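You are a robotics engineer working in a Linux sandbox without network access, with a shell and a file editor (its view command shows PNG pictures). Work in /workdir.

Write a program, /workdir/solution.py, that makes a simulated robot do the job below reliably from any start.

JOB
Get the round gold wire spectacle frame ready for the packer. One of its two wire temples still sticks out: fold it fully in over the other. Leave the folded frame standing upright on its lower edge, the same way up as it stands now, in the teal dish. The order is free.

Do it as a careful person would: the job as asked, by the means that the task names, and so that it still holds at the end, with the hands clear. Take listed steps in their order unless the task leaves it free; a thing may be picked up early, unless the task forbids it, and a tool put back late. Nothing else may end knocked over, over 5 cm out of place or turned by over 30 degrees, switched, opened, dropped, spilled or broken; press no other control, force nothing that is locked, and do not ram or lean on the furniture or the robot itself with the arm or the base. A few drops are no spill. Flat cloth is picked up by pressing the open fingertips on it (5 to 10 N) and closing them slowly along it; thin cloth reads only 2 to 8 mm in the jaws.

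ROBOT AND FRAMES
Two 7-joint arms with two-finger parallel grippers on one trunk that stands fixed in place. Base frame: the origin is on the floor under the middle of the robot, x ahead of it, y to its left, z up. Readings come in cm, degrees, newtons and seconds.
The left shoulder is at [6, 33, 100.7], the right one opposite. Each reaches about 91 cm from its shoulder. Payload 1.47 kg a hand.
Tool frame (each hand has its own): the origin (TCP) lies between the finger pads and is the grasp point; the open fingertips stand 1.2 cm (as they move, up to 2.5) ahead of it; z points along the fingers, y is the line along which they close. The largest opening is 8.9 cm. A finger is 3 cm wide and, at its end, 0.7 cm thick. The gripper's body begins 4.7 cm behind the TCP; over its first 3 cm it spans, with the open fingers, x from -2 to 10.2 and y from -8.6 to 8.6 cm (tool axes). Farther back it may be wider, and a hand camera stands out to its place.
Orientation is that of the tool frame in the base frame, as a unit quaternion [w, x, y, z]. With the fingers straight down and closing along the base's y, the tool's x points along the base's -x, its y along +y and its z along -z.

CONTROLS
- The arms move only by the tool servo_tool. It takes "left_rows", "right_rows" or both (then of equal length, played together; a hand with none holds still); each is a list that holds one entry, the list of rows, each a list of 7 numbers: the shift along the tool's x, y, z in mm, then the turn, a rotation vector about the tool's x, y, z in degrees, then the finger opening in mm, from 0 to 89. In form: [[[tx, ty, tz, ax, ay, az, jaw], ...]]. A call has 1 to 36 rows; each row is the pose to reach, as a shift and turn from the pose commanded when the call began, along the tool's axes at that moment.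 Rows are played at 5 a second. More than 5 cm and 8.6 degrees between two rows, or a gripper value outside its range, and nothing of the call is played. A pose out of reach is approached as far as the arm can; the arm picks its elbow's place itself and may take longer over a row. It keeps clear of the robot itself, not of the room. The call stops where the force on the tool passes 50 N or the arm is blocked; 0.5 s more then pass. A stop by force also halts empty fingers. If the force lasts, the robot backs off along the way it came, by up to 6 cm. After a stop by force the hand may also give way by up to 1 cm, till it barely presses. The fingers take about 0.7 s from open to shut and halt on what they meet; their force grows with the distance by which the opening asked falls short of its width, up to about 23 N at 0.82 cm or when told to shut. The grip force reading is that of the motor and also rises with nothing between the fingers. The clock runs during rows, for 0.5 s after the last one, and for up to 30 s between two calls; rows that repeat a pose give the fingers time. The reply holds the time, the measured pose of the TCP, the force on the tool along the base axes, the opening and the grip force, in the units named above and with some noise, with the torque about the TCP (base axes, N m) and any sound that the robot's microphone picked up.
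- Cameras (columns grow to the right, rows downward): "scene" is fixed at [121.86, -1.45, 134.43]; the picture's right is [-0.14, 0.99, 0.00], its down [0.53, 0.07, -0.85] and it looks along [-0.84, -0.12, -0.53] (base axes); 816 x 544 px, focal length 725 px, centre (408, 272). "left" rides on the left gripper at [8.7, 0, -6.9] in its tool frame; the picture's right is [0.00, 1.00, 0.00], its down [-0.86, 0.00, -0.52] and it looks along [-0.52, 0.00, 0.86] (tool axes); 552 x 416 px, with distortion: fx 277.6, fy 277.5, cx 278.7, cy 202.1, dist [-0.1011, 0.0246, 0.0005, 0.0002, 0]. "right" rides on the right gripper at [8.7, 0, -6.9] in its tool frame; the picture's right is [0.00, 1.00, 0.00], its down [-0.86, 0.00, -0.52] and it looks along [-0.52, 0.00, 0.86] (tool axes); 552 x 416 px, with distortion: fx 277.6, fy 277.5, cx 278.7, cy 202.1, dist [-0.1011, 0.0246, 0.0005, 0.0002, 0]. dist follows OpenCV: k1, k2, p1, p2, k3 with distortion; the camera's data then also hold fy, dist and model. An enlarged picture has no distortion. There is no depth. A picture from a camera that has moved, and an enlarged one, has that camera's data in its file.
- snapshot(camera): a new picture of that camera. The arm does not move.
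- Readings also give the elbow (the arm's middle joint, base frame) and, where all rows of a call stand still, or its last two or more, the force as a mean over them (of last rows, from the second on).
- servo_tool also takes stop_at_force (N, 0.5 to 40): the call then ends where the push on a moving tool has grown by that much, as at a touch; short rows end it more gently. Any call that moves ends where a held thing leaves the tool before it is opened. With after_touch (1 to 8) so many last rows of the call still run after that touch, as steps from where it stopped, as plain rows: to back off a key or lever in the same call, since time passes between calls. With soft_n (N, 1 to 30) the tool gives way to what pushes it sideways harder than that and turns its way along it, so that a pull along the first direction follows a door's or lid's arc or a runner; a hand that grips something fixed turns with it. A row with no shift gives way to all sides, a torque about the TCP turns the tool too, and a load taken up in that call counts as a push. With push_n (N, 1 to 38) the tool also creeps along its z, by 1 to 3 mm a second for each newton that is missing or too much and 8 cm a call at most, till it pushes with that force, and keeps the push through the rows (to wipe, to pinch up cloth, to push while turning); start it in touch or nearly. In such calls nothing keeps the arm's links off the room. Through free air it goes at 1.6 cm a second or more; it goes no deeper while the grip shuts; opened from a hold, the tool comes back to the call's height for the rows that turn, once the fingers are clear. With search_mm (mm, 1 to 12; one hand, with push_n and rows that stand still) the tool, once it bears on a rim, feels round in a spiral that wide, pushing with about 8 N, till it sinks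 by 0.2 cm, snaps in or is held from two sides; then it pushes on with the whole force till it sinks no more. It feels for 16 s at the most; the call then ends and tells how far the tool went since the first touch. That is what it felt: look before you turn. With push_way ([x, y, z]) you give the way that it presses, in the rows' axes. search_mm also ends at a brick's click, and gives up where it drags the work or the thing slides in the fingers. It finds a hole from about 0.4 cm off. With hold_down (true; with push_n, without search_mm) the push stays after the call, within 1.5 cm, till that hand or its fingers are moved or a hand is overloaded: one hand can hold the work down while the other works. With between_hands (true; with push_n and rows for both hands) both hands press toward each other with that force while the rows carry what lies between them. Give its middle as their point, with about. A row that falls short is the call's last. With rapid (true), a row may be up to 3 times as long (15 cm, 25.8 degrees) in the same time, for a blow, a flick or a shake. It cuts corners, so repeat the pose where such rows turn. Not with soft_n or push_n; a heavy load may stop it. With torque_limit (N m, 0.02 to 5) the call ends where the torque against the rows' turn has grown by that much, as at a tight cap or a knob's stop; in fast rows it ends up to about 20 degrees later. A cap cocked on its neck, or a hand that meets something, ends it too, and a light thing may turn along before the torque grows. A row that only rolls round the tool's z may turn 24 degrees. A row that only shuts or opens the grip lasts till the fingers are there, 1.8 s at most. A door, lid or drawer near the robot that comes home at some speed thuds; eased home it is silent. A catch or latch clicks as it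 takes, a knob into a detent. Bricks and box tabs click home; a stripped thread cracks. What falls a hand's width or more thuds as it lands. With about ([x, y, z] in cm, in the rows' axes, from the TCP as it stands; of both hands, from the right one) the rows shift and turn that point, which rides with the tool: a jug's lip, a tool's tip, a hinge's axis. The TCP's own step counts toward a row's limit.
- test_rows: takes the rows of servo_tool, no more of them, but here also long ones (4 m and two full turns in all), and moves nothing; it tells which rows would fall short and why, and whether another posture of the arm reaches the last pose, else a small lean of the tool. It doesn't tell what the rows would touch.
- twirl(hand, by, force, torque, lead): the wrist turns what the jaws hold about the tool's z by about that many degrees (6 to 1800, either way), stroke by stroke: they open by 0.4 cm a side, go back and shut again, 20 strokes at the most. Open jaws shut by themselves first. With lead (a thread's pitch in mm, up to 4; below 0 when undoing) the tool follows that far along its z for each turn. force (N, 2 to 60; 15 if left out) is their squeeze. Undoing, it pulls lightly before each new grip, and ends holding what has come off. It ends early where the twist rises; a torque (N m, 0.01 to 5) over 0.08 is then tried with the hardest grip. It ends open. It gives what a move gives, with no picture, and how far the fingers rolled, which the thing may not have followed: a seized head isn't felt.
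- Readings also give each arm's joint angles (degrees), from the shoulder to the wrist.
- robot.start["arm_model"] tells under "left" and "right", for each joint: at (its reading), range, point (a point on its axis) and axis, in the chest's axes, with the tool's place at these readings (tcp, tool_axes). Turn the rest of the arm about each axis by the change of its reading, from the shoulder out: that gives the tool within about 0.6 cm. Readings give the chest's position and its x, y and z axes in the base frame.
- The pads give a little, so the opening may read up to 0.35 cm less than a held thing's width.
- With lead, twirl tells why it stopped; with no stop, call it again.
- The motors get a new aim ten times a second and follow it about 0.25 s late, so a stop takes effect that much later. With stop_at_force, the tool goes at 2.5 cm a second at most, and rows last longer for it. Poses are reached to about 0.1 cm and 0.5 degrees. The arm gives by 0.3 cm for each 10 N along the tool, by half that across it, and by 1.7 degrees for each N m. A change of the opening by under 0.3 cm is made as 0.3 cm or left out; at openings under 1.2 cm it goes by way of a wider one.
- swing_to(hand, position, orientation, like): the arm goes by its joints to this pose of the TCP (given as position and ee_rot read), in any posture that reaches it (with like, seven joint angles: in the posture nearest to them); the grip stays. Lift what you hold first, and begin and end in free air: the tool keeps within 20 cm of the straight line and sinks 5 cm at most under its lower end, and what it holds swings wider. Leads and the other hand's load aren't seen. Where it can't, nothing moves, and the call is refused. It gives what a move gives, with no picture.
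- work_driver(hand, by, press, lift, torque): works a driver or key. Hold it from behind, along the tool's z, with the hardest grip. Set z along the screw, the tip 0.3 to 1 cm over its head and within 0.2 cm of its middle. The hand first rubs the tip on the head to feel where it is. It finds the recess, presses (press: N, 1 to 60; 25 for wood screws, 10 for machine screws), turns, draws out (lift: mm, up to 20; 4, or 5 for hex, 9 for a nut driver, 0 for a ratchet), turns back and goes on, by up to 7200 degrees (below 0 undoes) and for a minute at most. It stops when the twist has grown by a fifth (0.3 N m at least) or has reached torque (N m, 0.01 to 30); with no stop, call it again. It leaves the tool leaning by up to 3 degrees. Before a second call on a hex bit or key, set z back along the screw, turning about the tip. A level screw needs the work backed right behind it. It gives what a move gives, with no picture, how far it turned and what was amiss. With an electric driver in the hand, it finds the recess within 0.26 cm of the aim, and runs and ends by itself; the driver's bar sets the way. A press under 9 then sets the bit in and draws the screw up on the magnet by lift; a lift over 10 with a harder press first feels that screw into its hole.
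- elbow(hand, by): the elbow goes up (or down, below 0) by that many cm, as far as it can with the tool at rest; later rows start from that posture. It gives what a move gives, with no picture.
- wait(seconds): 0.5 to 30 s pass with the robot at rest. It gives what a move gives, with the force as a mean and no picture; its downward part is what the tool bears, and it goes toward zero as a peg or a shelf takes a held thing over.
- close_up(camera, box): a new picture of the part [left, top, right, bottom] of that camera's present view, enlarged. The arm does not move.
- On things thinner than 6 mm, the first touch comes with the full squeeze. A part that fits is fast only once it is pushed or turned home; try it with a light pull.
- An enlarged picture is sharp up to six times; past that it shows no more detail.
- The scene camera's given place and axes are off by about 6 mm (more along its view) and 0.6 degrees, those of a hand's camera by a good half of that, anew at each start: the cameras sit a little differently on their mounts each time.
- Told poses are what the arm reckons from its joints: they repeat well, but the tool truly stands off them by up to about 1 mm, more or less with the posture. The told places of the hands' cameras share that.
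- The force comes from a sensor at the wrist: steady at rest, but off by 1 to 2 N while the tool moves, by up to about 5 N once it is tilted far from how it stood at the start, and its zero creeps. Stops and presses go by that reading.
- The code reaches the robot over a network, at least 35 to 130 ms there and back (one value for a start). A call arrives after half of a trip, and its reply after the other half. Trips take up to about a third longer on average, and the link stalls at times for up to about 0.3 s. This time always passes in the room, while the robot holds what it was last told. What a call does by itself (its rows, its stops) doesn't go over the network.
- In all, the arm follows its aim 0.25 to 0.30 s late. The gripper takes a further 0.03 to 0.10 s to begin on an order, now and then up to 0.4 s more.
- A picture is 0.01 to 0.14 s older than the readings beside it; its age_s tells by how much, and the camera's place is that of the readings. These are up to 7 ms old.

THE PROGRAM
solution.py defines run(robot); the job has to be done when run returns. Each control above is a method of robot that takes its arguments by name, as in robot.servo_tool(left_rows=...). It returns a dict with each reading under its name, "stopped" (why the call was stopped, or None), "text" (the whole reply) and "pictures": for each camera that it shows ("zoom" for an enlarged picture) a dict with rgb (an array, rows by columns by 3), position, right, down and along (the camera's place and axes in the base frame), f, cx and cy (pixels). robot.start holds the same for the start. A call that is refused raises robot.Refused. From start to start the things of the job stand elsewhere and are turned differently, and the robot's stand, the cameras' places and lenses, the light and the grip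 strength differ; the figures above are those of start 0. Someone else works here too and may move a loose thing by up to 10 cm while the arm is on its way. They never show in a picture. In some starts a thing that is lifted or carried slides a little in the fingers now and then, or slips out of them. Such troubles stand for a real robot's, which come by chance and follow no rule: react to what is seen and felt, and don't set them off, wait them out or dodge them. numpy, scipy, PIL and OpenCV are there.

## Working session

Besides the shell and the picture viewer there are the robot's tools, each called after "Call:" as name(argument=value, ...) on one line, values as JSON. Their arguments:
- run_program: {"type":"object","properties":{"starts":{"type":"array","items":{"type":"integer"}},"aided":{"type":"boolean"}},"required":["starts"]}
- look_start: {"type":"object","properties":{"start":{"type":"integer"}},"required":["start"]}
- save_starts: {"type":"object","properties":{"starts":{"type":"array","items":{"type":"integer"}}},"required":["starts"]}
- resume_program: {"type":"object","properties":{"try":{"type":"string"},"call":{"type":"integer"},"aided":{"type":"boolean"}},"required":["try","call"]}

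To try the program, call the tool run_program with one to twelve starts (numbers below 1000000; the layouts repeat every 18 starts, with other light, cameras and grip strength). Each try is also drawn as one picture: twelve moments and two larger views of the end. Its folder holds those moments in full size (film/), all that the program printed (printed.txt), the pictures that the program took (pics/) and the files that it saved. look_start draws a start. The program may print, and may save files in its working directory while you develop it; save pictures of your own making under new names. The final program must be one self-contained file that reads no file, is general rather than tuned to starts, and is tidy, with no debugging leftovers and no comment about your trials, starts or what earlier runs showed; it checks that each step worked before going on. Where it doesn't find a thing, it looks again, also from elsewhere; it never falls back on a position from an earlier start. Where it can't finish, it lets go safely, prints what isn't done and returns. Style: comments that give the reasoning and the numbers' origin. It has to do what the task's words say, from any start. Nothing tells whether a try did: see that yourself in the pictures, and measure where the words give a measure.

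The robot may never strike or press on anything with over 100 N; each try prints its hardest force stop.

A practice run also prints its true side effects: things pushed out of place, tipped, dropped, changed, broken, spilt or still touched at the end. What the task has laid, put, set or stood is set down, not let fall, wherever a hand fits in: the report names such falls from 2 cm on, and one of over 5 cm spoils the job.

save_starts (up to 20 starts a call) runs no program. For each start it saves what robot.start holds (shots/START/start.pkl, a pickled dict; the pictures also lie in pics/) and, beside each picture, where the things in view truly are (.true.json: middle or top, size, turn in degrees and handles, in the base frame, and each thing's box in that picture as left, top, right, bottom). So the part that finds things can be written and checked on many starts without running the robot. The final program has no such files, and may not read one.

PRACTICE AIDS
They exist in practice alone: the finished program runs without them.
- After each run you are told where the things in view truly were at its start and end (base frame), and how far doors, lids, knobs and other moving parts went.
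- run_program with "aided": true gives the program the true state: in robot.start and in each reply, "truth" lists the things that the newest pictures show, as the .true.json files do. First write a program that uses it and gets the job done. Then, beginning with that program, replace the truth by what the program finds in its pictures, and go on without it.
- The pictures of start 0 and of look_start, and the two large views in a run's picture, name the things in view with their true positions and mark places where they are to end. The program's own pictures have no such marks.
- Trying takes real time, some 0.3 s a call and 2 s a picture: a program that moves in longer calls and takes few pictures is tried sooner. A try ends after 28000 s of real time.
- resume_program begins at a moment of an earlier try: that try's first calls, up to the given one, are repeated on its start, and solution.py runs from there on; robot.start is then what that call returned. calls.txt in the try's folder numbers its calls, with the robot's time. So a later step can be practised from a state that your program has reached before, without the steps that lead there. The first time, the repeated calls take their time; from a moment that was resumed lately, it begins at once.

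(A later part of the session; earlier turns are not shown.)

```bash
cd /workdir && cat src/d_arms.py src/e_plan.py
```

```text
# -------------------------------------------------------------------------------------------- arms

SHOULDER = {"left": np.array([6, 33, 100.7]), "right": np.array([6, -33, 100.7])}
OUTWARD = {"left": 1, "right": -1}
OTHER = {"left": "right", "right": "left"}
FINGERS_DOWN = np.diag([-1.0, 1, -1, 1])
CAMERA_ON_TOOL = pose_at([8.7, 0, -6.9], [-0.518, 0, 0.855], Y)
TIP = 2.5               # nearly shut fingertips stand this far ahead of the TCP
FINGER_HALF = 1.5       # half a finger's width
WIDE = 89               # the largest opening

# Longest row, in cm and degrees. Rows play at 5 a second and may be 5 cm and 8.6 degrees at most.
BRISK, STEADY, CREEP = (4.0, 7.5), (1.2, 4.0), (0.12, 1.0)


def hand_points(opening):
    """Points along the hand's edges in the tool's axes: fingers, knuckles, body with wrist, the
    box on its back and the camera. Sizes are from the task and from pictures of the hand."""
    inner = opening / 20
    edges = [[(1.5, inner, TIP), (1.5, inner + 0.7, TIP), (1.5, inner + 1.5, 0.9), (1.5, inner + 1.5, -2),
              (2, inner + 4.2, -4.7), (2, inner + 4.2, -7)],
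             [(0, inner, TIP), (0, inner + 0.7, TIP)],
             [(3.5, 0, -5), (3.5, 5, -5), (3.5, 5, -17), (5, 5, -22), (5, 5, -30)]]
    points = [polyline(edge, 1.5) * [x, y, 1] for edge in edges for x, y in product((1, -1), repeat=2)]
    for y in (1.8, -1.8):
        points.append(polyline([(-6, y, -9), (-6, y, -14)], 2.5))
        points.append(polyline([(7, y, -6), (12, y, -6), (12, y, -11.5)], 2.5))
    return np.concatenate(points)


def wrist_of(tools):
    return tools[..., :3, 3] - 24.7 * tools[..., :3, 2]


def posture(side, tools):
    """How far the arm is stretched (64.9 cm at most) and about how far its last joint is rolled
    (175 degrees at most) at these tool poses. From the robot's arm model: the last joint's axis
    leaves the wrist 24.7 cm behind the TCP, and passes the wrist's centre at 7.6 cm."""
    def dot(a, b):
        return np.sum(a * b, -1, keepdims=True)

    along, across = tools[..., :3, 2], tools[..., :3, 0]
    reach = wrist_of(tools) - SHOULDER[side]
    stretch = np.linalg.norm(reach - 7.6 * unit(reach - dot(reach, along) * along), axis=-1)
    # Unrolled, the camera sits on the side away from the shoulder, and leans as the tool does.
    away = unit(reach * [1, 1, 0])
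    away = away - dot(away, along) / (1.001 - along[..., 2:]) * (along - Z)
    roll = np.arctan2(dot(np.cross(away, across), along), dot(away, across))
    return stretch, np.degrees(roll[..., 0])


def effort(side, tools):
    """A cost that grows towards the arm's limits, and is infinite close to them."""
    stretch, roll = posture(side, tools)
    cost = (np.maximum(stretch - 55, 0) / 3) ** 2 + (np.maximum(np.abs(roll) - 80, 0) / 25) ** 2
    return np.where((stretch < 63) & (np.abs(roll) < 140), cost, np.inf)


def yaw_and_lean(tool):
    """Split a tool's orientation into a turn about the vertical and a lean from fingers-down."""
    upright = tool @ FINGERS_DOWN
    *_, z, w = Rotation.from_matrix(upright[:3, :3]).as_quat()
    yaw = 2 * np.degrees(np.arctan2(z, w))
    return yaw, turn_of(turn(-yaw * Z) @ upright)


def between(side, start, goal, pace, about=np.zeros(3), roll=0.0):
    """Tool poses from start to goal that take the tool's point `about` in a straight line. The
    hand turns the way round that keeps its last joint, now near `roll`, from its stops."""
    (yaw, lean), (end_yaw, end_lean) = yaw_and_lean(start), yaw_and_lean(goal)
    roll += wrap(posture(side, start)[1] - roll)
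    swing = wrap(end_yaw - yaw)
    swing -= 360 * round((posture(side, goal)[1] - roll + swing) / 360)
    first, last = carried(start, about)[0], carried(goal, about)[0]
    angle = abs(swing) + np.linalg.norm(end_lean - lean)
    count = int(max(np.linalg.norm(last - first) / pace[0], angle / pace[1])) + 1
    t = np.arange(1, count + 1)[:, None] / count
    return (shift(first + t * (last - first)) @ turn((yaw + t * swing) * Z)
            @ turn(lean + t * (end_lean - lean)) @ FINGERS_DOWN @ shift(-about))


def through(side, stops, pace, about=np.zeros(3)):
    return np.concatenate([between(side, a, b, pace, about) for a, b in zip(stops, stops[1:])])


def looking(eye, target, top_towards):
    """The tool pose that puts the hand's camera at `eye` and aims it at `target`."""
    along = np.subtract(target, eye)
    return pose_at(eye, along, np.cross(along, top_towards)) @ inverse(CAMERA_ON_TOOL)


class Rig:
    """The robot, with its latest readings."""

    def __init__(self, robot):
        self.robot, self.readings = robot, robot.start
        self.opening = {side: min(WIDE, 10 * self.width(side)) for side in SHOULDER}

    def tool(self, side):
        w, x, y, z = self.readings[side + "_ee_rot"]
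        pose = shift(self.readings[side + "_position"])
        pose[:3, :3] = Rotation.from_quat([x, y, z, w]).as_matrix()
        return pose

    def width(self, side):
        return self.readings[side + "_grip_width"]

    def holds(self, side):
        """Shut on nothing, the jaws read 0; on a bare lens, 0.3 cm."""
        return self.opening[side] == 0 and self.width(side) > 0.12

    def is_twisted(self, side):
        """Whether the wrist has passed its stretched position on the wrong side. Its two rolling
        joints are then half a turn off, and soon at their stops."""
        return abs(self.readings[side + "_joint angles"][4]) > 100

    def way_to(self, side, goal, pace):
        roll = -OUTWARD[side] * self.readings[side + "_joint angles"][6]
        return between(side, self.tool(side), goal, pace, roll=roll)

    def rows(self, side, poses):
        steps = inverse(self.tool(side)) @ poses
        rows = np.column_stack([10 * steps[:, :3, 3], turn_of(steps), np.full(len(steps), self.opening[side])])
        return {side + "_rows": [rows.tolist()]}

    def reaches(self, side, poses):
        """Whether the robot itself expects the arm to get through these poses from where it is."""
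        some = poses[np.unique(np.linspace(0, len(poses) - 1, 36).astype(int))]
        try:
            return "fall short" not in self.robot.test_rows(**self.rows(side, some))["text"]
        except self.robot.Refused:      # too long a way to be tested in one piece
            return True

    def play(self, side, poses, **options):
        """Move through poses. Returns why the move was stopped, or None."""
        for first in range(0, len(poses), 34):
            part = poses[first:first + 34]
            # The last pose is repeated, so that the arm has caught up when it is read.
            self.readings = self.robot.servo_tool(**self.rows(side, np.concatenate([part, part[-1:]])), **options)
            if self.readings["stopped"]:
                return self.readings["stopped"]
        return None

    def follow(self, side, poses, **options):
        """Move through poses, where nothing should be in the way."""
        stopped = self.play(side, poses, **options)
        if stopped or not is_near(self.tool(side), poses[-1]):
            raise Setback(f"the {side} hand did not arrive: {stopped or 'out of reach'}")

    def go(self, side, goal, pace, **options):
        self.follow(side, self.way_to(side, goal, pace), **options)

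    def swing(self, side, goal):
        """Go by the joints, into the usual posture: elbow up and wrist untwisted."""
        x, y, _ = wrist_of(goal) - SHOULDER[side]
        first, last = -OUTWARD[side] * np.array([np.degrees(np.arctan2(y, x)), posture(side, goal)[1]])
        self.readings = self.robot.swing_to(
            hand=side, position=goal[:3, 3].tolist(), like=[float(first), 0, 0, 110, 0, 50, float(last)],
            orientation=np.roll(Rotation.from_matrix(goal[:3, :3]).as_quat(), 1).tolist())

    def feel(self, side, poses):
        """Creep through poses until something resists. Returns whether it did."""
        return bool(self.play(side, poses, stop_at_force=2.5))

    def move_jaws(self, side, openings):
        self.opening[side] = float(openings[-1])
        rows = [[0] * 6 + [float(opening)] for opening in [*openings, openings[-1]]]
        self.readings = self.robot.servo_tool(**{side + "_rows": [rows]})

    def picture(self, camera):
        return View(camera, self.robot.snapshot(camera=camera)["pictures"][camera])

    def sights(self, views, place, radius):
        """The wire within `radius` of a place, enlarged, from those cameras that show some of it.
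        The cameras must still stand as they did for the views."""
        sights = []
        for view in views:
            middle, half = view.pixels(place), radius * view.pixels_per_cm(place)
            low, high = np.maximum(middle - half, 0), np.minimum(middle + half, view.size)
            if np.all(high - low > 0.6 * np.minimum(half, view.size)):
                reply = self.robot.close_up(camera=view.camera, box=[int(edge) for edge in (*low, *high)])
                sights.append(WireView(View(view.camera, reply["pictures"]["zoom"]), place))
        return [sight for sight in sights if sight.length > 10]


# ---------------------------------------------------------------------------------------- planning

APPROACH = 7.0          # a grasp is approached, and left, from this far back along the fingers
HOVER = 0.4             # the frame is held this far over the bench while it is folded
# Ways to carry, tried in turn: height over the bench and sideways margin. The first just clears
# the dish's rim, so that a frame that slips has not far to fall; the last clears all that is mapped.
CARRIES = ((3.2, 1.0), (3.2, 0.2), (10.5, 0.2))
# How the folding hand may be set: its lean away from the holding one, and its camera's side.
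PUSHES = ((20, 1), (30, 1), (37, 1), (42, -1))

RIM_OPENING = 58        # a rim is 4.4 cm high; this leaves 0.7 cm to spare on each side

# `tool` is the tool's pose in the frame's axes; `pushes` are those that the grasp leaves room for.
Grasp = namedtuple("Grasp", "side tool opening cost pushes")
# At the last of the stops the frame is folded, or passed on to the `taker` grasp, or just set down.
Plan = namedtuple("Plan", "grasp stops folds taker", defaults=(False, None))


def pushing(push, angles):
    """Tool poses in the frame's axes whose shut fingertips stand behind the temple at these
    angles, 5.3 cm from the hinge, with their leading corner 0.9 cm below the wire."""
    lean, flip = push
    sin, cos = np.sin(np.radians(lean)), np.cos(np.radians(lean))
    back = sin * X + cos * Z
    swung = turn(-np.asarray(angles, float)[:, None] * Z)
    out, behind = -swung[:, :3, 0], swung[:, :3, 1]
    stand_off = FINGER_HALF / cos * np.abs(behind[:, :1]) + 1.1 * np.abs(behind[:, 1:2])
    depth = (0.9 + FINGER_HALF * sin) / cos
    places = HINGE + 5.3 * out + stand_off * behind + (TIP - depth) * back
    return shift(places) @ pose_at([0, 0, 0], -back, flip * X)


def leaves_room(tool, push):
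    """Whether the two hands stay 2 cm apart, at every height, at the end of the fold."""
    holder, pusher = carried(tool, hand_points(10)), carried(pushing(push, [SHUT])[0], hand_points(0))
    apart = pusher[:, None] - holder
    return apart[np.abs(apart[..., 2]) < 1.5, 0].min() > 2


def lens_grasps(angle):
    """The ways to pinch a lens by its faces from the frame's upper side."""
    wire = wire_points(angle)
    for lens, tilt, flip, depth in product((-1, 1), range(-45, 46, 10), (1, -1), (1.6, 1.1)):
        # A positive tilt puts the wrist outwards. On the folded side the fingers sit 0.5 cm
        # outwards, where the bent end of the other temple comes to lie below them.
        back = np.array([lens * np.sin(np.radians(tilt)), 0, np.cos(np.radians(tilt))])
        tip = LENS * [lens, 1, 1] - (0.5 * X if lens < 0 else 0) + (2.1 - depth) * back
        tool = pose_at(tip + TIP * back, -back, flip * X)
        local = carried(inverse(tool), wire)
        pinched = (np.abs(local[:, 0]) < FINGER_HALF + 0.3) & (local[:, 2] < TIP + 0.3)
        low, high = local[pinched, 1].min(), local[pinched, 1].max()
        if high - low > 3:              # the open temple runs through the fingers' way
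            continue
        tool = tool @ shift((low + high) / 2 * Y)
        # Lens and folded temple together give the pads the firmest seat; the temple that moves is
        # better left unsqueezed.
        cost = (tilt / 35) ** 4 + (lens > 0) + 3 * (depth < 1.5) + 5 * pinched[len(RIGID):].any()
        pushes = [push for push in PUSHES if lens < 0 and tilt > 0 and depth > 1.5 and leaves_room(tool, push)]
        for side in SHOULDER:
            yield Grasp(side, tool, 10 * (high - low) + 22, cost, pushes)


def rim_grasps(frame, bench):
    """The ways to span one rim of a lying frame from above, stopping just short of what it lies on."""
    temple = cKDTree(carried(frame.pose, temple_points(frame.angle)))
    for lens, flip, lean in product(carried(frame.pose, LENSES), (1, -1), (0, 20, -20)):
        floor = bench.top + bench.around(lens, 0)[0]
        tip = pose_at([*lens[:2], max(floor + 0.6, lens[2] - 0.5)], -Z, flip * frame.pose[:3, 0])
        # A lean lengthens the reach, but leaves only the fingertips' lower corners for the rim.
        tool = tip @ turn(lean * Y) @ shift(np.sign(lean) * (FINGER_HALF - 0.4) * X - TIP * Z)
        hand = carried(tool, hand_points(RIM_OPENING))
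        # Lying on its face, an open frame has its temple up among the hand's parts.
        if temple.query(hand[hand[:, 2] > tool[2, 3]])[0].min() > 2:
            # The higher lens lets the fingertips get farther past its rim.
            cost = abs(lean) / 4 + 3 * max(floor + 1 - lens[2], 0)
            for side in SHOULDER:
                yield Grasp(side, inverse(frame.pose) @ tool, RIM_OPENING, cost, [])


def backed_off(tool):
    return tool @ shift(-APPROACH * Z)


def levelled(pose):
    """The upright pose with the same heading and the same middle."""
    return shift(carried(pose, MIDDLE)[0]) @ turn(heading_of(pose) * Z) @ shift(-MIDDLE)


def arms_apart(side, tools, other_tools):
    """A cost that keeps two arms at work on the frame from crossing: each wrist to its own side."""
    apart = OUTWARD[side] * (wrist_of(tools) - wrist_of(other_tools))[:, 1]
    return np.where(apart > 16, np.maximum(28 - apart, 0) / 5, np.inf)


def pivot(grasp):
    """The frame's middle in the tool's axes."""
    return carried(inverse(grasp.tool), MIDDLE)[0]


class Planner:
    """Chooses a grasp, a spot to take the frame to and a way there. A cost says how strained the
    arms would be, and is infinite for what is out of reach or would touch something."""

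    def __init__(self, bench, setbacks):
        self.bench = bench
        # Each setback adds chance to the choice, to keep the next attempt from repeating it.
        self.random, self.chance = np.random.default_rng(setbacks), 0.5 + min(setbacks, 5)

    def hand_is_clear(self, tools, opening, margin=0.6, above=0.4):
        points = carried(tools, hand_points(opening))
        # Instruments overhang the back of the bench, higher up than the map reaches.
        overhang = (points[..., 2] > self.bench.top + 20) & (self.bench.behind_edge(points) > 31)
        return (self.bench.headroom(points, margin) > above) & ~overhang.any(-1)

    def passes_over(self, tools):
        """Whether an open hand gets through these poses, higher than the frame stands."""
        points = carried(tools, hand_points(WIDE))
        low = (points[..., 2] < self.bench.top + 5) & (self.bench.behind_edge(points) > 0)
        return self.hand_is_clear(tools, WIDE).all() and not low.any()

    def hand_cost(self, side, tools, opening):
        costs = effort(side, tools)
        within = np.isfinite(costs)
        costs[within] += np.where(self.hand_is_clear(tools[within], opening), 0, np.inf)
        return costs

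    def holding_cost(self, grasp, spots):
        """The cost of going in to this grasp, or out of it, with the frame at each of the spots."""
        ways = spots[:, None] @ grasp.tool @ shift(-np.linspace(0, APPROACH, 4)[:, None] * Z)
        return self.hand_cost(grasp.side, ways, grasp.opening).max(1)

    def push_costs(self, grasp, spots):
        """For each of a grasp's pushes, the other hand's cost of folding at each of the spots."""
        costs = []
        for push in grasp.pushes:
            sweep = pushing(push, np.arange(0, OPEN + 16, 21))
            tools = shift(HOVER * Z) @ spots[:, None] @ np.concatenate([sweep, backed_off(sweep[[0, -1]])])
            cost = arms_apart(grasp.side, spots @ grasp.tool, tools[:, 0]) + push[0] / 20 - 1
            cost += effort(OTHER[grasp.side], tools).max(1)
            within = np.isfinite(cost)
            cost[within] += np.where(self.hand_is_clear(tools[within], 0).all(1), 0, np.inf)
            costs.append(cost)
        return np.array(costs)

    def dish_spots(self):
        """Upright poses of the folded frame near the middle of the dish, and their costs."""
        dish = moved_to(self.bench.dish, [*self.bench.dish[:2, 3], self.bench.top])
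        offsets, yaws = [0 * X, X, -X, Y, -Y], np.arange(0, 360, 10)
        spots = np.array([dish @ shift(1.5 * offset + DISH_FLOOR * Z) @ turn(yaw * Z) @ shift(-0.5 * Y)
                          for offset, yaw in product(offsets, yaws)])
        inside = outside_dish(dish, carried(spots, wire_points(SHUT))).max(-1) < -1.6
        return spots[inside], np.repeat([0, 1.5, 1.5, 1.5, 1.5], len(yaws))[inside]

    def bench_spots(self, frame):
        """Upright poses with bare bench under the frame and its temple's sweep, and the costs of
        the way there. The frame's own place is among them if it qualifies."""
        bench = self.bench
        places = [[np.polyval(bench.edge, y) + depth, y, bench.top]
                  for depth, y in product(range(5, 24, 3), range(-36, 37, 3))]
        spots = (shift(places)[:, None] @ turn(np.arange(0, 360, 15)[:, None] * Z)).reshape(-1, 4, 4)
        here = levelled(frame.pose)
        spots = np.concatenate([spots, [moved_to(here, [*here[:2, 3], bench.top])]])
        swept = np.concatenate([RIGID[::12]] + [temple_points(angle)[::-9] for angle in range(10, 101, 15)])
        spots = spots[bench.is_bare(carried(spots, swept), 1.5)]
        distance = np.linalg.norm(spots[:, :2, 3] - here[:2, 3], axis=1)
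        turned = np.abs(wrap(heading_of(spots) - heading_of(here)))
        return spots, distance / 15 + turned / 90 + (distance + turned > 0.1)

    def raised(self, poses, angle, height):
        """The frame's poses moved up or down till its lowest point is so high over the bench."""
        lowest = carried(poses, wire_points(angle)[::3])[..., 2].min(-1)
        return shift((self.bench.top + height + WIRE_RADIUS - lowest)[..., None] * Z) @ poses

    def route(self, frame, grasp, spot, carry):
        """The stops, as frame poses, of a clear way for the held frame to just over a spot, or
        None. It is lifted as it is and tilted as at the spot, then turned on the way there, which
        may be a detour; failing that, it is also tilted on the way."""
        height, margin = carry
        if np.allclose(spot[:2], levelled(frame.pose)[:2], atol=0.02) and tilt_of(frame.pose) < 8:
            return [frame.pose]
        lifted, over = self.raised(np.array([frame.pose, spot]), frame.angle, height)
        tilted = turn((heading_of(lifted) - heading_of(over)) * Z) @ over
        tilted = shift((carried(lifted, MIDDLE) - carried(tilted, MIDDLE))[0] * [1, 1, 0]) @ tilted
        way = over[:3, 3] - tilted[:3, 3]
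        for vias in ([tilted], [tilted, shift(way) @ tilted], [tilted, shift(way * Y) @ tilted],
                     [tilted, shift(-way * X) @ over], []):
            stops = [lifted, *vias, over]
            tools = through(grasp.side, np.array(stops) @ grasp.tool, (2.0, 8.0), pivot(grasp))
            wire = carried(tools @ inverse(grasp.tool), wire_points(frame.angle)[::3])
            if (np.isfinite(effort(grasp.side, tools)).all() and self.bench.headroom(wire, margin).min() > 0.3
                    and self.hand_is_clear(tools, grasp.opening - 18, margin).all()):
                return [frame.pose] + stops
        return None

    def ranked(self, frame, options):
        """Plans, best first, from options: a plan without its stops, spots, and their costs."""
        candidates = []
        for plan, spots, costs in options:
            costs = costs + self.chance * (self.random.random() + self.random.random(len(costs))) / 2
            # Near neighbours tend to fail alike, so the list thins out as it goes down.
            order = costs.argsort()[[rank for rank in (0, 1, 2, 4, 7, 12, 20, 32, 50) if rank < len(costs)]]
            candidates += [(costs[i], plan, spots[i]) for i in order if np.isfinite(costs[i])]
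        candidates.sort(key=lambda candidate: candidate[0])
        for carry, (_, plan, spot) in product(CARRIES, candidates[:120]):
            stops = self.route(frame, plan.grasp, spot, carry)
            if stops:
                yield plan._replace(stops=np.array(stops))

    def into_dish(self, frame, grasp):
        spots, costs = self.dish_spots()
        turned = np.abs(wrap(heading_of(spots) - heading_of(frame.pose)))
        return Plan(grasp, None), spots, grasp.cost + costs + turned / 90 + self.holding_cost(grasp, spots)

    def onto_bench(self, frame, grasp):
        spots, costs = self.bench_spots(frame)
        return Plan(grasp, None), spots, costs + self.holding_cost(grasp, spots)

    def handovers(self, frame):
        """Plans for a frame that lies flat, where no finger fits under a lens. One hand takes it by
        a rim and tips it half way up; the other pinches the free lens and tips it the rest."""
        spots, way_costs = self.bench_spots(frame)
        # Raising one end of the frame lets both hands lean towards the robot.
        tips = turn([0 * Y, 25 * Y, -25 * Y]) @ turn(np.copysign(45, frame.pose[2, 1]) * X)
        tipped = (spots[:, None] @ shift(MIDDLE) @ tips @ shift(-MIDDLE)).reshape(-1, 4, 4)
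        tipped, way_costs = self.raised(tipped, frame.angle, 2.0), np.add.outer(way_costs, [0, 1, 1]).ravel()
        # The taking hand leans outwards by some 15 degrees, away from the other.
        takers = [(taker, taker.cost + self.holding_cost(taker, tipped)) for taker in lens_grasps(frame.angle)
                  if 0.2 < -np.sign(taker.tool[0, 3]) * taker.tool[0, 2] < 0.3]
        options = []
        for giver in rim_grasps(frame, self.bench):
            cost = giver.cost + self.holding_cost(giver, frame.pose[None])[0]
            if np.isfinite(cost):
                costs = cost + way_costs + self.holding_cost(giver, tipped)
                options += [(Plan(giver, None, taker=taker), tipped,
                             costs + taking + arms_apart(giver.side, tipped @ giver.tool, tipped @ taker.tool))
                            for taker, taking in takers
                            if taker.side != giver.side and taker.tool[0, 3] * giver.tool[0, 3] < 0]
        return self.ranked(frame, options)

    def plans(self, frame, folded):
        """Plans for a frame that is not held. With one grasp the job may be finished: a folded frame
        goes into the dish, an open one first to a spot where the other hand folds it. Failing
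        that, it is set down on a spot where such a grasp can be taken."""
        spots, way_costs = self.bench_spots(frame)
        dish_spots, dish_costs = self.dish_spots()
        options, takes, onward = [], [], np.full(len(spots), np.inf)
        for grasp in lens_grasps(frame.angle):
            take = grasp._replace(cost=grasp.cost + self.holding_cost(grasp, frame.pose[None])[0])
            can_take, can_finish = np.isfinite(take.cost), folded or grasp.pushes
            if not (can_take or can_finish):
                continue
            holding = self.holding_cost(grasp, spots)
            if can_take:
                takes.append((take, holding))
            if can_finish:
                rest = holding + np.min(dish_costs + self.holding_cost(grasp, dish_spots))
                if not folded:
                    within = np.isfinite(rest)
                    rest[within] += self.push_costs(grasp, spots[within]).min(0)
                onward = np.minimum(onward, grasp.cost + rest)
                if can_take:
                    options.append(self.into_dish(frame, take) if folded
                                   else (Plan(take, None, folds=True), spots, take.cost + way_costs + rest))
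        # Setting the frame down and taking it anew costs as much as a rather strained reach.
        onward = np.where(way_costs > 0.5, way_costs + onward + 4, np.inf)
        return self.ranked(frame, options + [(Plan(take, None), spots, take.cost + holding + onward)
                                             for take, holding in takes])
```

```bash
cd /workdir && cat dev/hooks.py dev/tr.py; ls dev runs; cat dev/dishmoves.py
```

```text
# ======================= development hooks =======================
import pickle,time,traceback
np.set_printoptions(suppress=True,linewidth=200)
_L=open('log.txt','w'); _S={'r':None,'n':0,'truth':{},'job':None}
def log(*a): print(f"[{_S['r']['time'] if _S['r'] else 0:6.1f} #{_S['n']}]",*a,file=_L,flush=True)
class Proxy:
    def __init__(s,r): s._r=r; s.start=r.start; s.Refused=r.Refused; _S['r']=r.start; _S['truth']=truth_of(r.start)
    def __getattr__(s,name):
        def call(**kw):
            try: r=getattr(s._r,name)(**kw)
            except s._r.Refused as e: log('REFUSED',name,e); raise
            _S['n']+=1
            if 'time' in r: _S['r']=r
            T=truth_of(r); old=true_frame(_S['truth']); _S['truth']={**_S['truth'],**T}; _S['fresh']=T
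            if name=='test_rows' and 'fall short' in r['text']: log('  test_rows',r['text'][:200])
            if r.get('pictures'): pickle.dump({'pictures':r['pictures'],'truth':r.get('truth')},open(f"p{_S['n']:03d}.pkl",'wb'))
            if name in('servo_tool','swing_to','elbow'):
                h=kw.get('hand') or ('left' if 'left_rows' in kw else 'right'); t=true_frame(T); j=_S['job']; rel=''
                if t is not None:
                    rel=f"fr={np.round(t[0][:3,3],1)} yaw={heading_of(t[0]):.0f} tilt={tilt_of(t[0]):.0f} th={t[1]}"
                    if j.grasp:
                        w,x,y,z=r[j.grasp.side+'_ee_rot']; P=shift(r[j.grasp.side+'_position']); P[:3,:3]=Rotation.from_quat([x,y,z,w]).as_matrix()
                        G=inverse(t[0])@P; rel+=f" tip={np.round(carried(G,TIP*Z)[0],1)} z={np.round(G[:3,2],2)}"
                log(f"  {h[0]} n={len(kw[h+'_rows'][0]) if name=='servo_tool' else name} {r[h+'_position']} w={r[h+'_grip_width']} F={np.linalg.norm(r[h+'_contact_force']):.0f} q={' '.join(str(round(a)) for a in r[h+'_joint angles'])} {rel}",('STOP '+r['stopped'][:20]+r['stopped'][32:70]) if r['stopped'] else '',r.get('sound',''))
            return r
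        return call
def gs(g): return f"{g.side} lens{np.sign(g.tool[0,3]):+.0f} tilt{np.degrees(np.arctan2(-g.tool[0,2],-g.tool[2,2])):.0f} flip{np.sign(g.tool[0,0]):+.0f} open{g.opening:.0f} c{g.cost:.1f} {g.pushes}"
def _wrap(cls,name,after=None):
    f=getattr(cls,name)
    def g(self,*a,**k):
        if not after: log(name.upper())
        try: r=f(self,*a,**k)
        except Setback as e:
            if name in('work','survey'): log('SETBACK',e)
            raise
        if after: log(name.upper(),after(self,r))
        return r
    setattr(cls,name,g)
for n in('work','take','grip','hand_over','bring_over_bench','carry','lower','fold','bring_over_dish','release','let_go'): _wrap(Job,n)
def _dish(j):
    d=_S['truth'].get('washed dish'); return d and np.round(j.bench.dish[:3,3]+[0,0,1.1]-d['centre'],1)
_wrap(Job,'survey',lambda j,r:f"dish err {_dish(j)} todo {still_to_do(j.fit.frame,j.bench.dish)} th={j.fit.frame.angle:.1f} tilt={tilt_of(j.fit.frame.pose):.1f}")
_wrap(Job,'choose',lambda j,p:f"{gs(p.grasp)} folds={p.folds} taker={p.taker and gs(p.taker)} stops={len(p.stops)} to {np.round(p.stops[-1][:3,3],1)} yaw {heading_of(p.stops[-1]):.0f}")
_wrap(Fit,'is_good',lambda f,r:f"{r} {frame_err(f.frame,_S['truth'])} {[(s.view.camera[0],)+tuple(np.round(f.agreement(s),2).tolist()) for s in f.sights]}")
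_wrap(Bench,'put_dish',lambda b,r:f"{np.round(b.dish[:3,3],1)} {heading_of(b.dish):.0f}")
def run(robot):
    j=_S['job']=Job(Proxy(robot))
    try: j.run()
    except Exception: log(traceback.format_exc()); raise
    finally:
        t=true_frame(_S['truth']); d=_S['truth'].get('washed dish')
        if t and d: log('END',f"th={t[1]} tilt={tilt_of(t[0]):.1f} off={np.round(t[0][:3,3]-d['centre']+[0,0,1.1],1)}")
import numpy as np
from scipy.spatial.transform import Rotation as _R
def truth_of(r): return {t['name']:t for t in r.get('truth',[])}
def true_frame(T):
    if 'left temple' not in T or 'round spectacle frame' not in T: return None
    L=T['left temple']; f=T['round spectacle frame']; z=-np.array(L['axis'],float); z/=np.linalg.norm(z)
    x=np.array(L['pivot'])-f['centre']-1.0*z; x-=z*(x@z); x/=np.linalg.norm(x); x=_R.from_rotvec(-z*np.arctan2(.5,6.6)).apply(x)
    P=np.eye(4); P[:3,:3]=np.column_stack([x,np.cross(z,x),z]); P[:3,3]=np.array(f['centre'])-2.2*z
    return P,L['now']
def frame_err(fr,T):
    t=true_frame(T)
    if t is None: return 'no truth'
    d=np.linalg.inv(t[0])@fr.pose; m=d[:3,:3]@[0,0,2.2]+d[:3,3]-[0,0,2.2]
    return f"dp={np.round(m,2)} dr={np.round(_R.from_matrix(d[:3,:3]).as_rotvec(degrees=True),1)} th={fr.angle:.1f}/{t[1]}"
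dev:
build.sh
cal0.pkl
dishmoves.py
ed.py
edit
env.py
exp1.py
exp2.py
exp3.py
exp4.py
feat.py
gather.py
hooks.py
lib0.py
lib1.py
modelfit.py
mont.py
t1.py
t1b.py
t2.py
t3.py
t4.py
t5.py
t6.py
tr.py
tri.py

runs:
002_start0
004_start13
005_start13
006_start1
006_start10
006_start11
006_start12
006_start15
006_start16
006_start2
006_start3
006_start4
006_start5
006_start6
006_start9
007_start18
007_start24
007_start35
008_start22
008_start25
008_start27
008_start30
008_start32
008_start34
009_start31
009_start36
010_start17
011_start36
011_start37
011_start38
011_start39
011_start40
011_start41
011_start42
011_start43
012_start44
012_start45
012_start46
012_start47
012_start48
012_start50
012_start51
012_start52
013_start53
014_start53
015_start53
016_start1007
016_start10160
016_start11177
016_start12194
016_start2024
016_start3041
016_start4058
016_start5075
016_start6092
016_start7109
016_start8126
016_start9143
import pickle,glob,sys
from tr import *
last=None
for f in sorted(glob.glob(f'/workdir/runs/{sys.argv[1]}/p[0-9]*.pkl')):
    T=truth_of({'truth':pickle.load(open(f,'rb'))['truth'] or []}); d=T.get('washed dish')
    if d and d['centre']!=last: print(f[-8:],d['centre']); last=d['centre']
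```

```bash
cd /workdir && cut -c1-250 runs/016_start5075/log.txt | grep -v IS_GOOD | sed -n 1,140p | cut -c1-230
```

```text
[   4.8 #1]   l n=21 [53.32, 30.04, 111.12] w=8.89 F=0 q=7 6 -32 104 59 100 -125 fr=[ 59.9 -20.4  80. ] yaw=142 tilt=77 th=90.0  
[   9.7 #2]   r n=21 [53.34, -46.05, 111.09] w=8.89 F=0 q=0 35 -61 77 74 133 -136 fr=[ 59.9 -20.4  80. ] yaw=142 tilt=77 th=90.0  
[   9.7 #5] PUT_DISH [68.   6.9 79.4] 1
[   9.7 #8] SURVEY dish err [-0.  -0.1 -0.6] todo ['the temple is not folded in', 'the frame is not in the dish', 'the frame is not upright'] th=89.4 tilt=76.7
[   9.7 #8] WORK
[  12.7 #9]   l n=5 [40.25, 35.98, 111.1] w=8.89 F=1 q=1 -13 -36 120 45 104 -129 fr=[ 59.9 -20.4  80. ] yaw=142 tilt=77 th=90.0  
[  16.9 #10]   r n=18 [45.58, -25.28, 102.61] w=8.89 F=0 q=110 92 -129 152 88 85 -41 fr=[ 59.9 -20.4  80. ] yaw=142 tilt=77 th=90.0  
[  16.9 #12] PUT_DISH [67.9  6.7 79.8] 0
[  16.9 #12] PUT_DISH [67.9  6.7 79.8] 0
[  16.9 #13] CHOOSE right lens-1 tilt4 flip-1 open58 c0.7 [] folds=False taker=left lens+1 tilt15 flip+1 open31 c1.0 [] stops=3 to [ 67.  -21.6  88.1] yaw 45
[  16.9 #13] TAKE
[  22.9 #14]   r n=12 [61.16, -24.27, 89.87] w=8.89 F=0 q=66 78 -100 96 77 99 7 fr=[ 59.9 -20.4  80. ] yaw=142 tilt=77 th=90.0  
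[  22.9 #17] GRIP
[  24.0 #18]   r n=2 [61.24, -24.32, 89.95] w=5.8 F=0 q=66 78 -100 96 77 99 6 fr=[ 59.9 -20.4  80. ] yaw=142 tilt=77 th=90.0  
[  27.6 #19]   r n=7 [61.24, -24.34, 82.96] w=5.8 F=1 q=68 84 -95 100 83 94 6 fr=[ 59.9 -20.4  80. ] yaw=142 tilt=77 th=90.0  
[  29.9 #20]   r n=12 [61.27, -24.35, 82.12] w=5.8 F=1 q=68 84 -94 100 84 93 6 fr=[ 59.9 -20.4  80. ] yaw=142 tilt=77 th=90.0 STOP stopped in row 9 (rihe force on the tool changed by as muc 
[  30.9 #21]   r n=2 [61.25, -24.35, 82.24] w=5.8 F=0 q=68 84 -94 100 83 93 6 fr=[ 59.9 -20.4  80. ] yaw=142 tilt=77 th=90.0  
[  32.8 #22]   r n=6 [61.24, -24.4, 82.36] w=4.32 F=3 q=68 84 -94 100 83 93 5 fr=[ 59.8 -20.7  79.9] yaw=143 tilt=75 th=89.9  
[  32.8 #22] HAND_OVER
[  32.8 #22] CARRY
[  40.4 #23]   r n=35 [63.1, -25.35, 92.51] w=4.32 F=1 q=38 70 -90 65 81 122 69 fr=[ 64.7 -21.5  90.6] yaw=83 tilt=58 th=89.9 tip=[-3.3  0.5  1.9] z=[-0.02  0.97 -0.25]  
[  43.6 #24]   r n=13 [63.5, -24.54, 89.68] w=4.32 F=1 q=41 68 -84 84 92 117 92 fr=[ 66.9 -21.7  88.3] yaw=46 tilt=49 th=89.9 tip=[-3.4  0.5  1.9] z=[-0.01  0.97 -0.25]  
[  50.1 #31]   l n=27 [61.96, -14.47, 98.36] w=8.89 F=1 q=37 28 4 96 -9 13 78 fr=[ 66.9 -21.7  88.3] yaw=46 tilt=50 th=89.8 tip=[-3.4  0.5  1.9] z=[-0.01  0.97 -0.25]  
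[  50.1 #37] GRIP
[  51.6 #38]   l n=2 [61.98, -14.4, 98.22] w=3.1 F=0 q=37 28 4 97 -9 12 78 fr=[ 66.9 -21.7  88.3] yaw=46 tilt=50 th=89.8 tip=[-3.4  0.5  1.9] z=[-0.01  0.97 -0.25]  
[  55.1 #39]   l n=7 [65.68, -17.5, 93.16] w=3.1 F=1 q=38 41 3 84 -9 11 78 fr=[ 66.9 -21.7  88.3] yaw=46 tilt=50 th=89.7 tip=[-3.4  0.5  1.9] z=[-0.01  0.97 -0.25]  
[  57.1 #40]   l n=6 [65.76, -17.61, 93.48] w=0.36 F=3 q=38 41 2 84 -8 11 79 fr=[ 66.8 -21.5  88.2] yaw=45 tilt=50 th=89.7 tip=[-3.4  0.5  1.9] z=[-0.04  0.97 -0.25]  
[  58.2 #41]   r n=2 [63.5, -24.54, 89.66] w=5.76 F=1 q=41 68 -84 84 92 117 92 fr=[ 66.7 -21.3  87.9] yaw=44 tilt=50 th=89.7 tip=[ 3.5 -0.2  2.7] z=[-0.26 -0.02 -0.97]  
[  60.2 #42]   r n=7 [64.41, -28.81, 95.18] w=5.76 F=0 q=32 64 -85 74 90 122 94 fr=[ 66.7 -21.3  87.9] yaw=44 tilt=50 th=89.6 tip=[ 3.5 -0.2  2.7] z=[-0.26 -0.02 -0.97]  
[  60.2 #48] BRING_OVER_BENCH
[  68.2 #49]   r n=35 [44.86, -47.72, 108.04] w=8.89 F=0 q=79 35 -137 130 68 93 -124 fr=[ 66.7 -21.3  87.8] yaw=44 tilt=50 th=89.5 tip=[ 3.5 -0.2  2.8] z=[-0.26 -0.02 -0.97]  
[  70.6 #50]   r n=9 [40.33, -52.02, 111.1] w=8.89 F=1 q=81 -20 -125 93 33 115 -131 fr=[ 66.7 -21.3  87.8] yaw=44 tilt=50 th=89.5 tip=[ 3.5 -0.2  2.8] z=[-0.26 -0.02 -0.97]  
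[  70.6 #51] CHOOSE left lens+1 tilt15 flip+1 open31 c1.0 [] folds=False taker=None stops=3 to [60.3 27.  83.1] yaw -75
[  70.6 #51] CARRY
[  78.4 #52]   l n=35 [63.64, 14.66, 89.29] w=0.32 F=0 q=-5 47 36 67 -22 86 -22 fr=[61.1 17.4 83.7] yaw=-54 tilt=10 th=89.4 tip=[ 3.7 -0.3  2.7] z=[-0.26 -0.01 -0.97]  
[  80.8 #53]   l n=9 [61.07, 22.91, 88.29] w=0.32 F=0 q=-13 34 36 90 -32 75 -38 fr=[60.1 27.2 82.9] yaw=-75 tilt=1 th=89.4 tip=[ 3.7 -0.2  2.9] z=[-0.29 -0.02 -0.96]  
[  80.8 #59] LOWER
[  82.5 #60]   l n=3 [61.07, 22.82, 86.83] w=0.32 F=0 q=-12 35 36 91 -34 74 -37 fr=[60.1 27.2 81.5] yaw=-75 tilt=1 th=89.4 tip=[ 3.8 -0.2  2.9] z=[-0.29 -0.02 -0.96]  
[  86.3 #61]   l n=26 [61.09, 22.81, 85.26] w=0.32 F=0 q=-11 36 35 91 -35 73 -36 fr=[60.2 27.2 80. ] yaw=-76 tilt=0 th=89.4 tip=[ 3.7 -0.3  2.9] z=[-0.29 -0.03 -0.96] STOP stopped in row 16 (lhe force on the tool changed by as muc
[  86.3 #61] RELEASE
[  87.5 #62]   l n=2 [61.09, 22.81, 85.26] w=1.4 F=0 q=-11 36 35 91 -35 73 -36 fr=[60.2 27.2 80. ] yaw=-76 tilt=0 th=89.4  
[  90.5 #63]   l n=12 [61.8, 20.85, 91.93] w=1.4 F=1 q=-8 35 36 82 -32 83 -38 fr=[60.2 27.2 80. ] yaw=-76 tilt=0 th=89.4  
[  94.0 #64]   l n=15 [53.36, 30.06, 111.18] w=8.89 F=1 q=-57 6 36 104 54 95 -122 fr=[60.2 27.2 80. ] yaw=-76 tilt=0 th=89.4  
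[  95.6 #65]   r n=5 [53.33, -46.01, 111.12] w=8.89 F=1 q=101 -32 -123 82 32 101 -116 fr=[60.2 27.2 80. ] yaw=-76 tilt=0 th=89.4  
[  95.6 #68] PUT_DISH [68.   6.9 79.4] 1
[  95.6 #71] SURVEY dish err [-0.  -0.1 -0.6] todo ['the temple is not folded in', 'the frame is not in the dish'] th=89.2 tilt=0.6
[  95.6 #71] WORK
[  98.5 #72]   r n=5 [40.25, -52.08, 111.2] w=8.89 F=1 q=80 -20 -125 92 33 115 -130 fr=[60.2 27.2 80. ] yaw=-76 tilt=0 th=89.4  
[ 102.7 #73]   l n=18 [47.35, 29.42, 102.42] w=8.89 F=1 q=-54 -67 51 157 89 51 -50 fr=[60.2 27.2 80. ] yaw=-76 tilt=0 th=89.4  
[ 102.7 #75] PUT_DISH [67.9  6.6 80. ] 0
[ 102.7 #75] PUT_DISH [67.9  6.6 80. ] 0
[ 102.7 #76] CHOOSE left lens-1 tilt-25 flip-1 open31 c0.6 [(20, 1), (30, 1)] folds=True taker=None stops=4 to [ 59.6 -12.   83.2] yaw -105
[ 102.7 #76] TAKE
[ 110.8 #77]   l n=25 [58.08, 34.92, 91.25] w=8.89 F=1 q=-126 -50 93 108 72 91 54 fr=[60.2 27.2 80. ] yaw=-76 tilt=0 th=89.4  
[ 110.8 #80] GRIP
[ 112.5 #81]   l n=2 [58.14, 35.02, 91.08] w=3.1 F=1 q=-126 -50 93 109 73 91 53 fr=[60.2 27.2 80. ] yaw=-76 tilt=0 th=89.4  
[ 116.1 #82]   l n=7 [58.77, 32.09, 84.73] w=3.1 F=1 q=-125 -54 100 112 79 85 52 fr=[60.2 27.2 80. ] yaw=-76 tilt=0 th=89.4  
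[ 118.2 #83]   l n=6 [58.76, 32.1, 84.73] w=1.04 F=1 q=-125 -54 100 112 79 85 52 fr=[60.1 27.2 80. ] yaw=-74 tilt=0 th=89.3  
[ 118.2 #83] CARRY
[ 125.8 #84]   l n=35 [60.89, -3.34, 87.96] w=0.97 F=1 q=-113 -61 109 79 81 87 71 fr=[59.6 -8.5 82.9] yaw=-100 tilt=5 th=37.8 tip=[-4.2  0.1  2.8] z=[ 0.42  0.06 -0.9 ]  
[ 127.2 #85]   l n=4 [60.91, -6.96, 87.87] w=0.97 F=1 q=-115 -63 111 71 82 88 74 fr=[ 59.3 -12.1  82.8] yaw=-103 tilt=5 th=37.8 tip=[-4.3  0.1  2.9] z=[ 0.42  0.06 -0.91]  
[ 127.2 #91] LOWER
[ 129.1 #92]   l n=3 [61.01, -6.98, 86.06] w=0.97 F=1 q=-115 -64 112 72 83 86 73 fr=[ 59.4 -12.1  81. ] yaw=-103 tilt=5 th=37.8 tip=[-4.2  0.1  2.8] z=[ 0.42  0.06 -0.91]  
[ 131.6 #93]   l n=26 [60.98, -7.01, 85.22] w=0.97 F=1 q=-115 -65 112 73 83 85 72 fr=[ 59.6 -12.3  80.2] yaw=-102 tilt=2 th=37.2 tip=[-4.3  0.1  2.9] z=[ 0.4   0.   -0.92] STOP stopped in row 10 (lhe force on the tool changed by a
[ 131.6 #93] FOLD
[ 132.6 #94]   l n=2 [60.98, -7.01, 85.66] w=0.97 F=1 q=-114 -64 112 73 83 86 72 fr=[ 59.7 -12.3  80.7] yaw=-102 tilt=2 th=37.3 tip=[-4.2  0.   2.9] z=[ 0.39  0.   -0.92]  
[ 140.2 #95]   r n=35 [58.51, -29.83, 93.13] w=8.89 F=0 q=55 68 -99 97 78 111 37 fr=[ 59.7 -12.3  80.6] yaw=-102 tilt=2 th=37.3 tip=[-4.2  0.   2.9] z=[ 0.39  0.   -0.92]  
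[ 142.0 #96]   r n=6 [61.14, -26.53, 90.52] w=8.89 F=0 q=59 68 -95 107 94 105 59 fr=[ 59.7 -12.3  80.6] yaw=-102 tilt=2 th=37.3 tip=[-4.2  0.   2.9] z=[ 0.39  0.   -0.92]  
[ 144.0 #103]   r n=2 [61.15, -26.52, 90.51] w=0.0 F=0 q=59 68 -95 107 94 104 59 fr=[ 59.7 -12.3  80.6] yaw=-102 tilt=2 th=37.3 tip=[-4.2  0.   2.9] z=[ 0.39  0.   -0.92]  
[ 144.9 #104]   r n=2 [61.15, -26.52, 90.51] w=0.0 F=0 q=59 68 -95 107 94 104 59 fr=[ 59.7 -12.3  80.6] yaw=-102 tilt=2 th=37.3 tip=[-4.2  0.   2.9] z=[ 0.39  0.   -0.92]  
[ 148.5 #105]   r n=7 [61.99, -23.11, 84.45] w=0.0 F=1 q=62 72 -88 108 99 98 60 fr=[ 59.7 -12.3  80.6] yaw=-102 tilt=2 th=37.3 tip=[-4.2  0.   2.9] z=[ 0.39  0.   -0.92]  
[ 153.7 #106]   r n=23 [62.81, -15.43, 84.49] w=0.0 F=0 q=68 73 -88 106 102 94 68 fr=[ 59.6 -12.3  80.6] yaw=-102 tilt=2 th=18.8 tip=[-4.3  0.1  2.9] z=[ 0.39  0.   -0.92]  
[ 157.6 #107]   r n=21 [61.78, -14.62, 84.42] w=0.0 F=0 q=49 32 -44 109 66 53 72 fr=[ 59.5 -12.1  80.6] yaw=-103 tilt=4 th=8.0 tip=[-4.2  0.1  3. ] z=[ 0.4   0.03 -0.92] STOP stopped in row 12 (rthe force on the tool changed by as
[ 158.6 #108]   r n=2 [62.55, -14.82, 84.39] w=0.0 F=0 q=48 33 -43 107 66 54 72 fr=[ 59.4 -12.1  80.6] yaw=-103 tilt=4 th=8.0 tip=[-4.2  0.1  2.9] z=[ 0.39  0.04 -0.92]  
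[ 160.6 #109]   r n=7 [61.43, -18.21, 90.51] w=0.0 F=0 q=49 24 -48 109 57 58 76 fr=[ 59.4 -12.1  80.6] yaw=-103 tilt=4 th=8.0 tip=[-4.1  0.1  2.9] z=[ 0.4   0.04 -0.92]  
[ 162.1 #110]   r n=2 [61.49, -18.12, 90.53] w=8.89 F=0 q=49 24 -48 109 57 58 76 fr=[ 59.4 -12.1  80.6] yaw=-103 tilt=4 th=8.0 tip=[-4.2  0.1  2.9] z=[ 0.4   0.04 -0.92]  
[ 170.1 #117]   r n=35 [42.86, -47.59, 108.44] w=8.89 F=0 q=59 -86 -61 122 -31 78 -58 fr=[ 59.4 -12.1  80.6] yaw=-103 tilt=4 th=8.0 tip=[-4.2  0.1  2.9] z=[ 0.4   0.04 -0.92]  
[ 171.8 #118]   r n=6 [40.32, -52.1, 111.14] w=8.89 F=1 q=75 -87 -64 94 -18 106 -76 fr=[ 59.4 -12.1  80.6] yaw=-103 tilt=4 th=8.0 tip=[-4.2  0.1  2.9] z=[ 0.39  0.04 -0.92]  
[ 171.8 #118] BRING_OVER_DISH
[ 171.8 #121] PUT_DISH [68.1  7.2 79.8] 1
[ 171.8 #122] CHOOSE left lens-1 tilt-25 flip-1 open31 c0.6 [(20, 1), (30, 1)] folds=False taker=None stops=4 to [67.6  7.2 83. ] yaw -89
[ 171.8 #122] CARRY
[ 177.2 #123]   l n=22 [67.51, 12.36, 87.95] w=0.83 F=1 q=-126 -61 107 82 82 88 68 fr=[67.7  6.8 82.4] yaw=-85 tilt=5 th=8.0 tip=[-4.4 -0.   3.4] z=[ 0.41  0.05 -0.91]  
[ 177.2 #132] PUT_DISH [68.7  8.6 79.8] -2
[ 177.2 #132] LOWER
[ 179.1 #133]   l n=3 [67.14, 12.34, 87.25] w=0.83 F=1 q=-120 -60 105 89 83 81 65 fr=[67.8  7.  81.5] yaw=-84 tilt=0 th=8.0 tip=[-4.4  0.1  3.5] z=[ 0.41  0.05 -0.91]  
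[ 182.3 #134]   l n=25 [67.19, 12.3, 86.08] w=0.83 F=1 q=-120 -61 106 89 84 81 64 fr=[67.9  6.9 80.4] yaw=-85 tilt=1 th=8.0 tip=[-4.4 -0.1  3.4] z=[ 0.41  0.07 -0.91] STOP stopped in row 13 (lhe force on the tool changed by as muc
[ 182.3 #134] RELEASE
[ 183.4 #135]   l n=2 [67.19, 12.3, 86.07] w=1.4 F=1 q=-120 -61 106 89 84 81 64 fr=[67.9  6.9 80.4] yaw=-85 tilt=1 th=8.0  
[ 186.2 #136]   l n=11 [66.52, 15.16, 92.5] w=1.4 F=1 q=-121 -56 101 89 79 86 64 fr=[67.9  6.9 80.4] yaw=-85 tilt=1 th=8.0  
[ 187.6 #137]   l n=4 [59.92, 15.18, 99.78] w=8.86 F=1 q=-105 -47 89 100 71 89 66 fr=[67.9  6.9 80.4] yaw=-85 tilt=1 th=8.0  
[ 195.2 #138]   l n=35 [53.91, 28.8, 110.22] w=8.86 F=1 q=-54 -7 33 115 60 82 -115 fr=[67.9  6.9 80.4] yaw=-85 tilt=1 th=8.0  
[ 196.5 #139]   l n=4 [53.27, 29.97, 111.21] w=8.86 F=1 q=-53 5 32 105 55 95 -123 fr=[67.9  6.9 80.4] yaw=-85 tilt=1 th=8.0  
[ 197.6 #140]   l n=2 [53.28, 30.01, 111.13] w=8.86 F=1 q=-53 6 32 104 55 95 -122 fr=[67.9  6.9 80.4] yaw=-85 tilt=1 th=8.0  
[ 198.6 #141]   r n=2 [40.32, -52.09, 111.15] w=8.89 F=1 q=75 -87 -64 94 -18 106 -76 fr=[67.9  6.9 80.4] yaw=-85 tilt=1 th=8.0  
[ 200.3 #142]   r n=5 [53.29, -45.98, 111.15] w=8.89 F=1 q=94 -81 -69 83 -21 96 -77 fr=[67.9  6.9 80.4] yaw=-85 tilt=1 th=8.0  
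[ 201.3 #143]   r n=2 [53.25, -46.02, 111.16] w=8.89 F=1 q=94 -81 -69 83 -21 96 -77 fr=[67.9  6.9 80.4] yaw=-85 tilt=1 th=8.0  
[ 201.3 #146] PUT_DISH [68.5  8.8 79.4] -1
[ 201.3 #149] SURVEY dish err [ 0.  -0.  -0.6] todo [] th=8.0 tilt=0.6
[ 201.3 #149] END th=8.0 tilt=0.6 off=[-0.6 -1.9  0.4]
```

```bash
cd /workdir/dev && python3 dishmoves.py 016_start5075; ls ../runs/016_start5075 | head -80; cat ../runs/016_start5075/printed.txt | head; grep -n "IS_GOOD" ../runs/016_start5075/log.txt | cut -c1-220
```

```text
p003.pkl [68.0, 7.0, 81.1]
p124.pkl [68.5, 8.8, 81.1]
calls.txt
film
film.png
log.txt
p003.pkl
p004.pkl
p005.pkl
p006.pkl
p007.pkl
p008.pkl
p011.pkl
p012.pkl
p016.pkl
p017.pkl
p025.pkl
p026.pkl
p027.pkl
p028.pkl
p029.pkl
p030.pkl
p032.pkl
p033.pkl
p034.pkl
p035.pkl
p036.pkl
p037.pkl
p043.pkl
p044.pkl
p045.pkl
p046.pkl
p047.pkl
p048.pkl
p054.pkl
p055.pkl
p056.pkl
p057.pkl
p058.pkl
p059.pkl
p066.pkl
p067.pkl
p068.pkl
p069.pkl
p070.pkl
p071.pkl
p074.pkl
p075.pkl
p079.pkl
p080.pkl
p086.pkl
p087.pkl
p088.pkl
p089.pkl
p090.pkl
p091.pkl
p097.pkl
p098.pkl
p099.pkl
p100.pkl
p101.pkl
p102.pkl
p111.pkl
p112.pkl
p113.pkl
p114.pkl
p115.pkl
p116.pkl
p119.pkl
p120.pkl
p121.pkl
p124.pkl
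p125.pkl
p126.pkl
p127.pkl
p128.pkl
p129.pkl
p130.pkl
p131.pkl
p132.pkl
p144.pkl
p145.pkl
Done: the folded frame stands upright in the dish.
4:[   9.7 #8] IS_GOOD True dp=[0.09 0.21 0.17] dr=[0.6 0.3 0.6] th=89.4/90.0 [('l', 0.88, 1.0), ('r', 0.89, 1.0), ('s', 0.9, 1.0)]
9:[  16.9 #12] IS_GOOD True dp=[0.01 0.25 0.11] dr=[0.6 0.3 0.5] th=89.4/90.0 [('l', 0.87, 1.0), ('r', 0.9, 1.0), ('s', 0.9, 1.0), ('r', 0.84, 1.0)]
15:[  22.9 #17] IS_GOOD True dp=[-0.    0.17  0.14] dr=[0.5 0.3 0.5] th=89.5/90.0 [('l', 0.87, 1.0), ('r', 0.9, 1.0), ('s', 0.9, 1.0), ('r', 0.84, 1.0), ('r', 0.81, 0.77)]
26:[  43.6 #30] IS_GOOD True dp=[-0.15  0.06  0.02] dr=[0.  0.1 0.7] th=90.2/89.9 [('l', 0.83, 0.99), ('r', 0.76, 0.67), ('s', 0.83, 1.0)]
28:[  50.1 #37] IS_GOOD True dp=[-0.12  0.14  0.02] dr=[-0.5 -0.1  1. ] th=91.1/89.8 [('l', 0.8, 1.0), ('r', 0.76, 0.68), ('s', 0.82, 0.99)]
35:[  60.2 #48] IS_GOOD True dp=[-0.03  0.18 -0.11] dr=[-0.1 -0.4 -0.4] th=90.0/89.6 [('l', 0.6, 0.9), ('r', 0.6, 0.61), ('s', 0.41, 0.99)]
43:[  80.8 #59] IS_GOOD True dp=[-0.07 -0.09 -0.37] dr=[ 0.4 -0.1 -0.2] th=89.8/89.4 [('l', 0.57, 0.86), ('r', 0.86, 0.96)]
53:[  95.6 #71] IS_GOOD True dp=[ 0.03 -0.36 -0.16] dr=[-0.6 -0.1  0.8] th=89.2/89.4 [('l', 0.84, 1.0), ('r', 0.99, 0.98)]
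58:[ 102.7 #75] IS_GOOD True dp=[ 0.12 -0.19 -0.02] dr=[-0.5  0.2  0.7] th=89.1/89.4 [('l', 0.83, 1.0), ('r', 0.99, 0.98), ('l', 0.84, 1.0)]
64:[ 110.8 #80] IS_GOOD True dp=[ 0.11 -0.15 -0.16] dr=[-0.3 -0.3  0.7] th=89.2/89.4 [('l', 0.84, 1.0), ('r', 0.99, 0.98), ('l', 0.84, 1.0), ('l', 0.98, 0.99)]
72:[ 127.2 #91] IS_GOOD False dp=[ 0.06 -0.1  -0.13] dr=[ 0.3 -0.3  0.7] th=37.6/37.8 [('l', 0.7, 0.63), ('r', 0.87, 0.94)]
80:[ 142.0 #102] IS_GOOD False dp=[ 0.13 -0.17 -0.09] dr=[ 0.4 -1.   0.2] th=36.8/37.3 [('l', 0.79, 0.65), ('r', 0.95, 0.73), ('s', 0.25, 1.0)]
89:[ 162.1 #116] IS_GOOD False dp=[ 0.47 -0.12  0.03] dr=[-0.4 -3.3  0.4] th=8.5/8.0 [('l', 0.6, 0.61), ('r', 0.9, 0.73)]
97:[ 177.2 #129] IS_GOOD True dp=[-0.01 -0.11 -0.21] dr=[-0.7  0.1  0.1] th=8.0/8.0 [('l', 0.56, 0.85), ('r', 0.79, 0.99), ('s', 0.31, 0.82)]
113:[ 201.3 #149] IS_GOOD True dp=[0.05 0.11 0.  ] dr=[0.  0.  0.7] th=8.0/8.0 [('l', 0.25, 0.54), ('r', 0.75, 0.99), ('s', 0.96, 1.0)]
```

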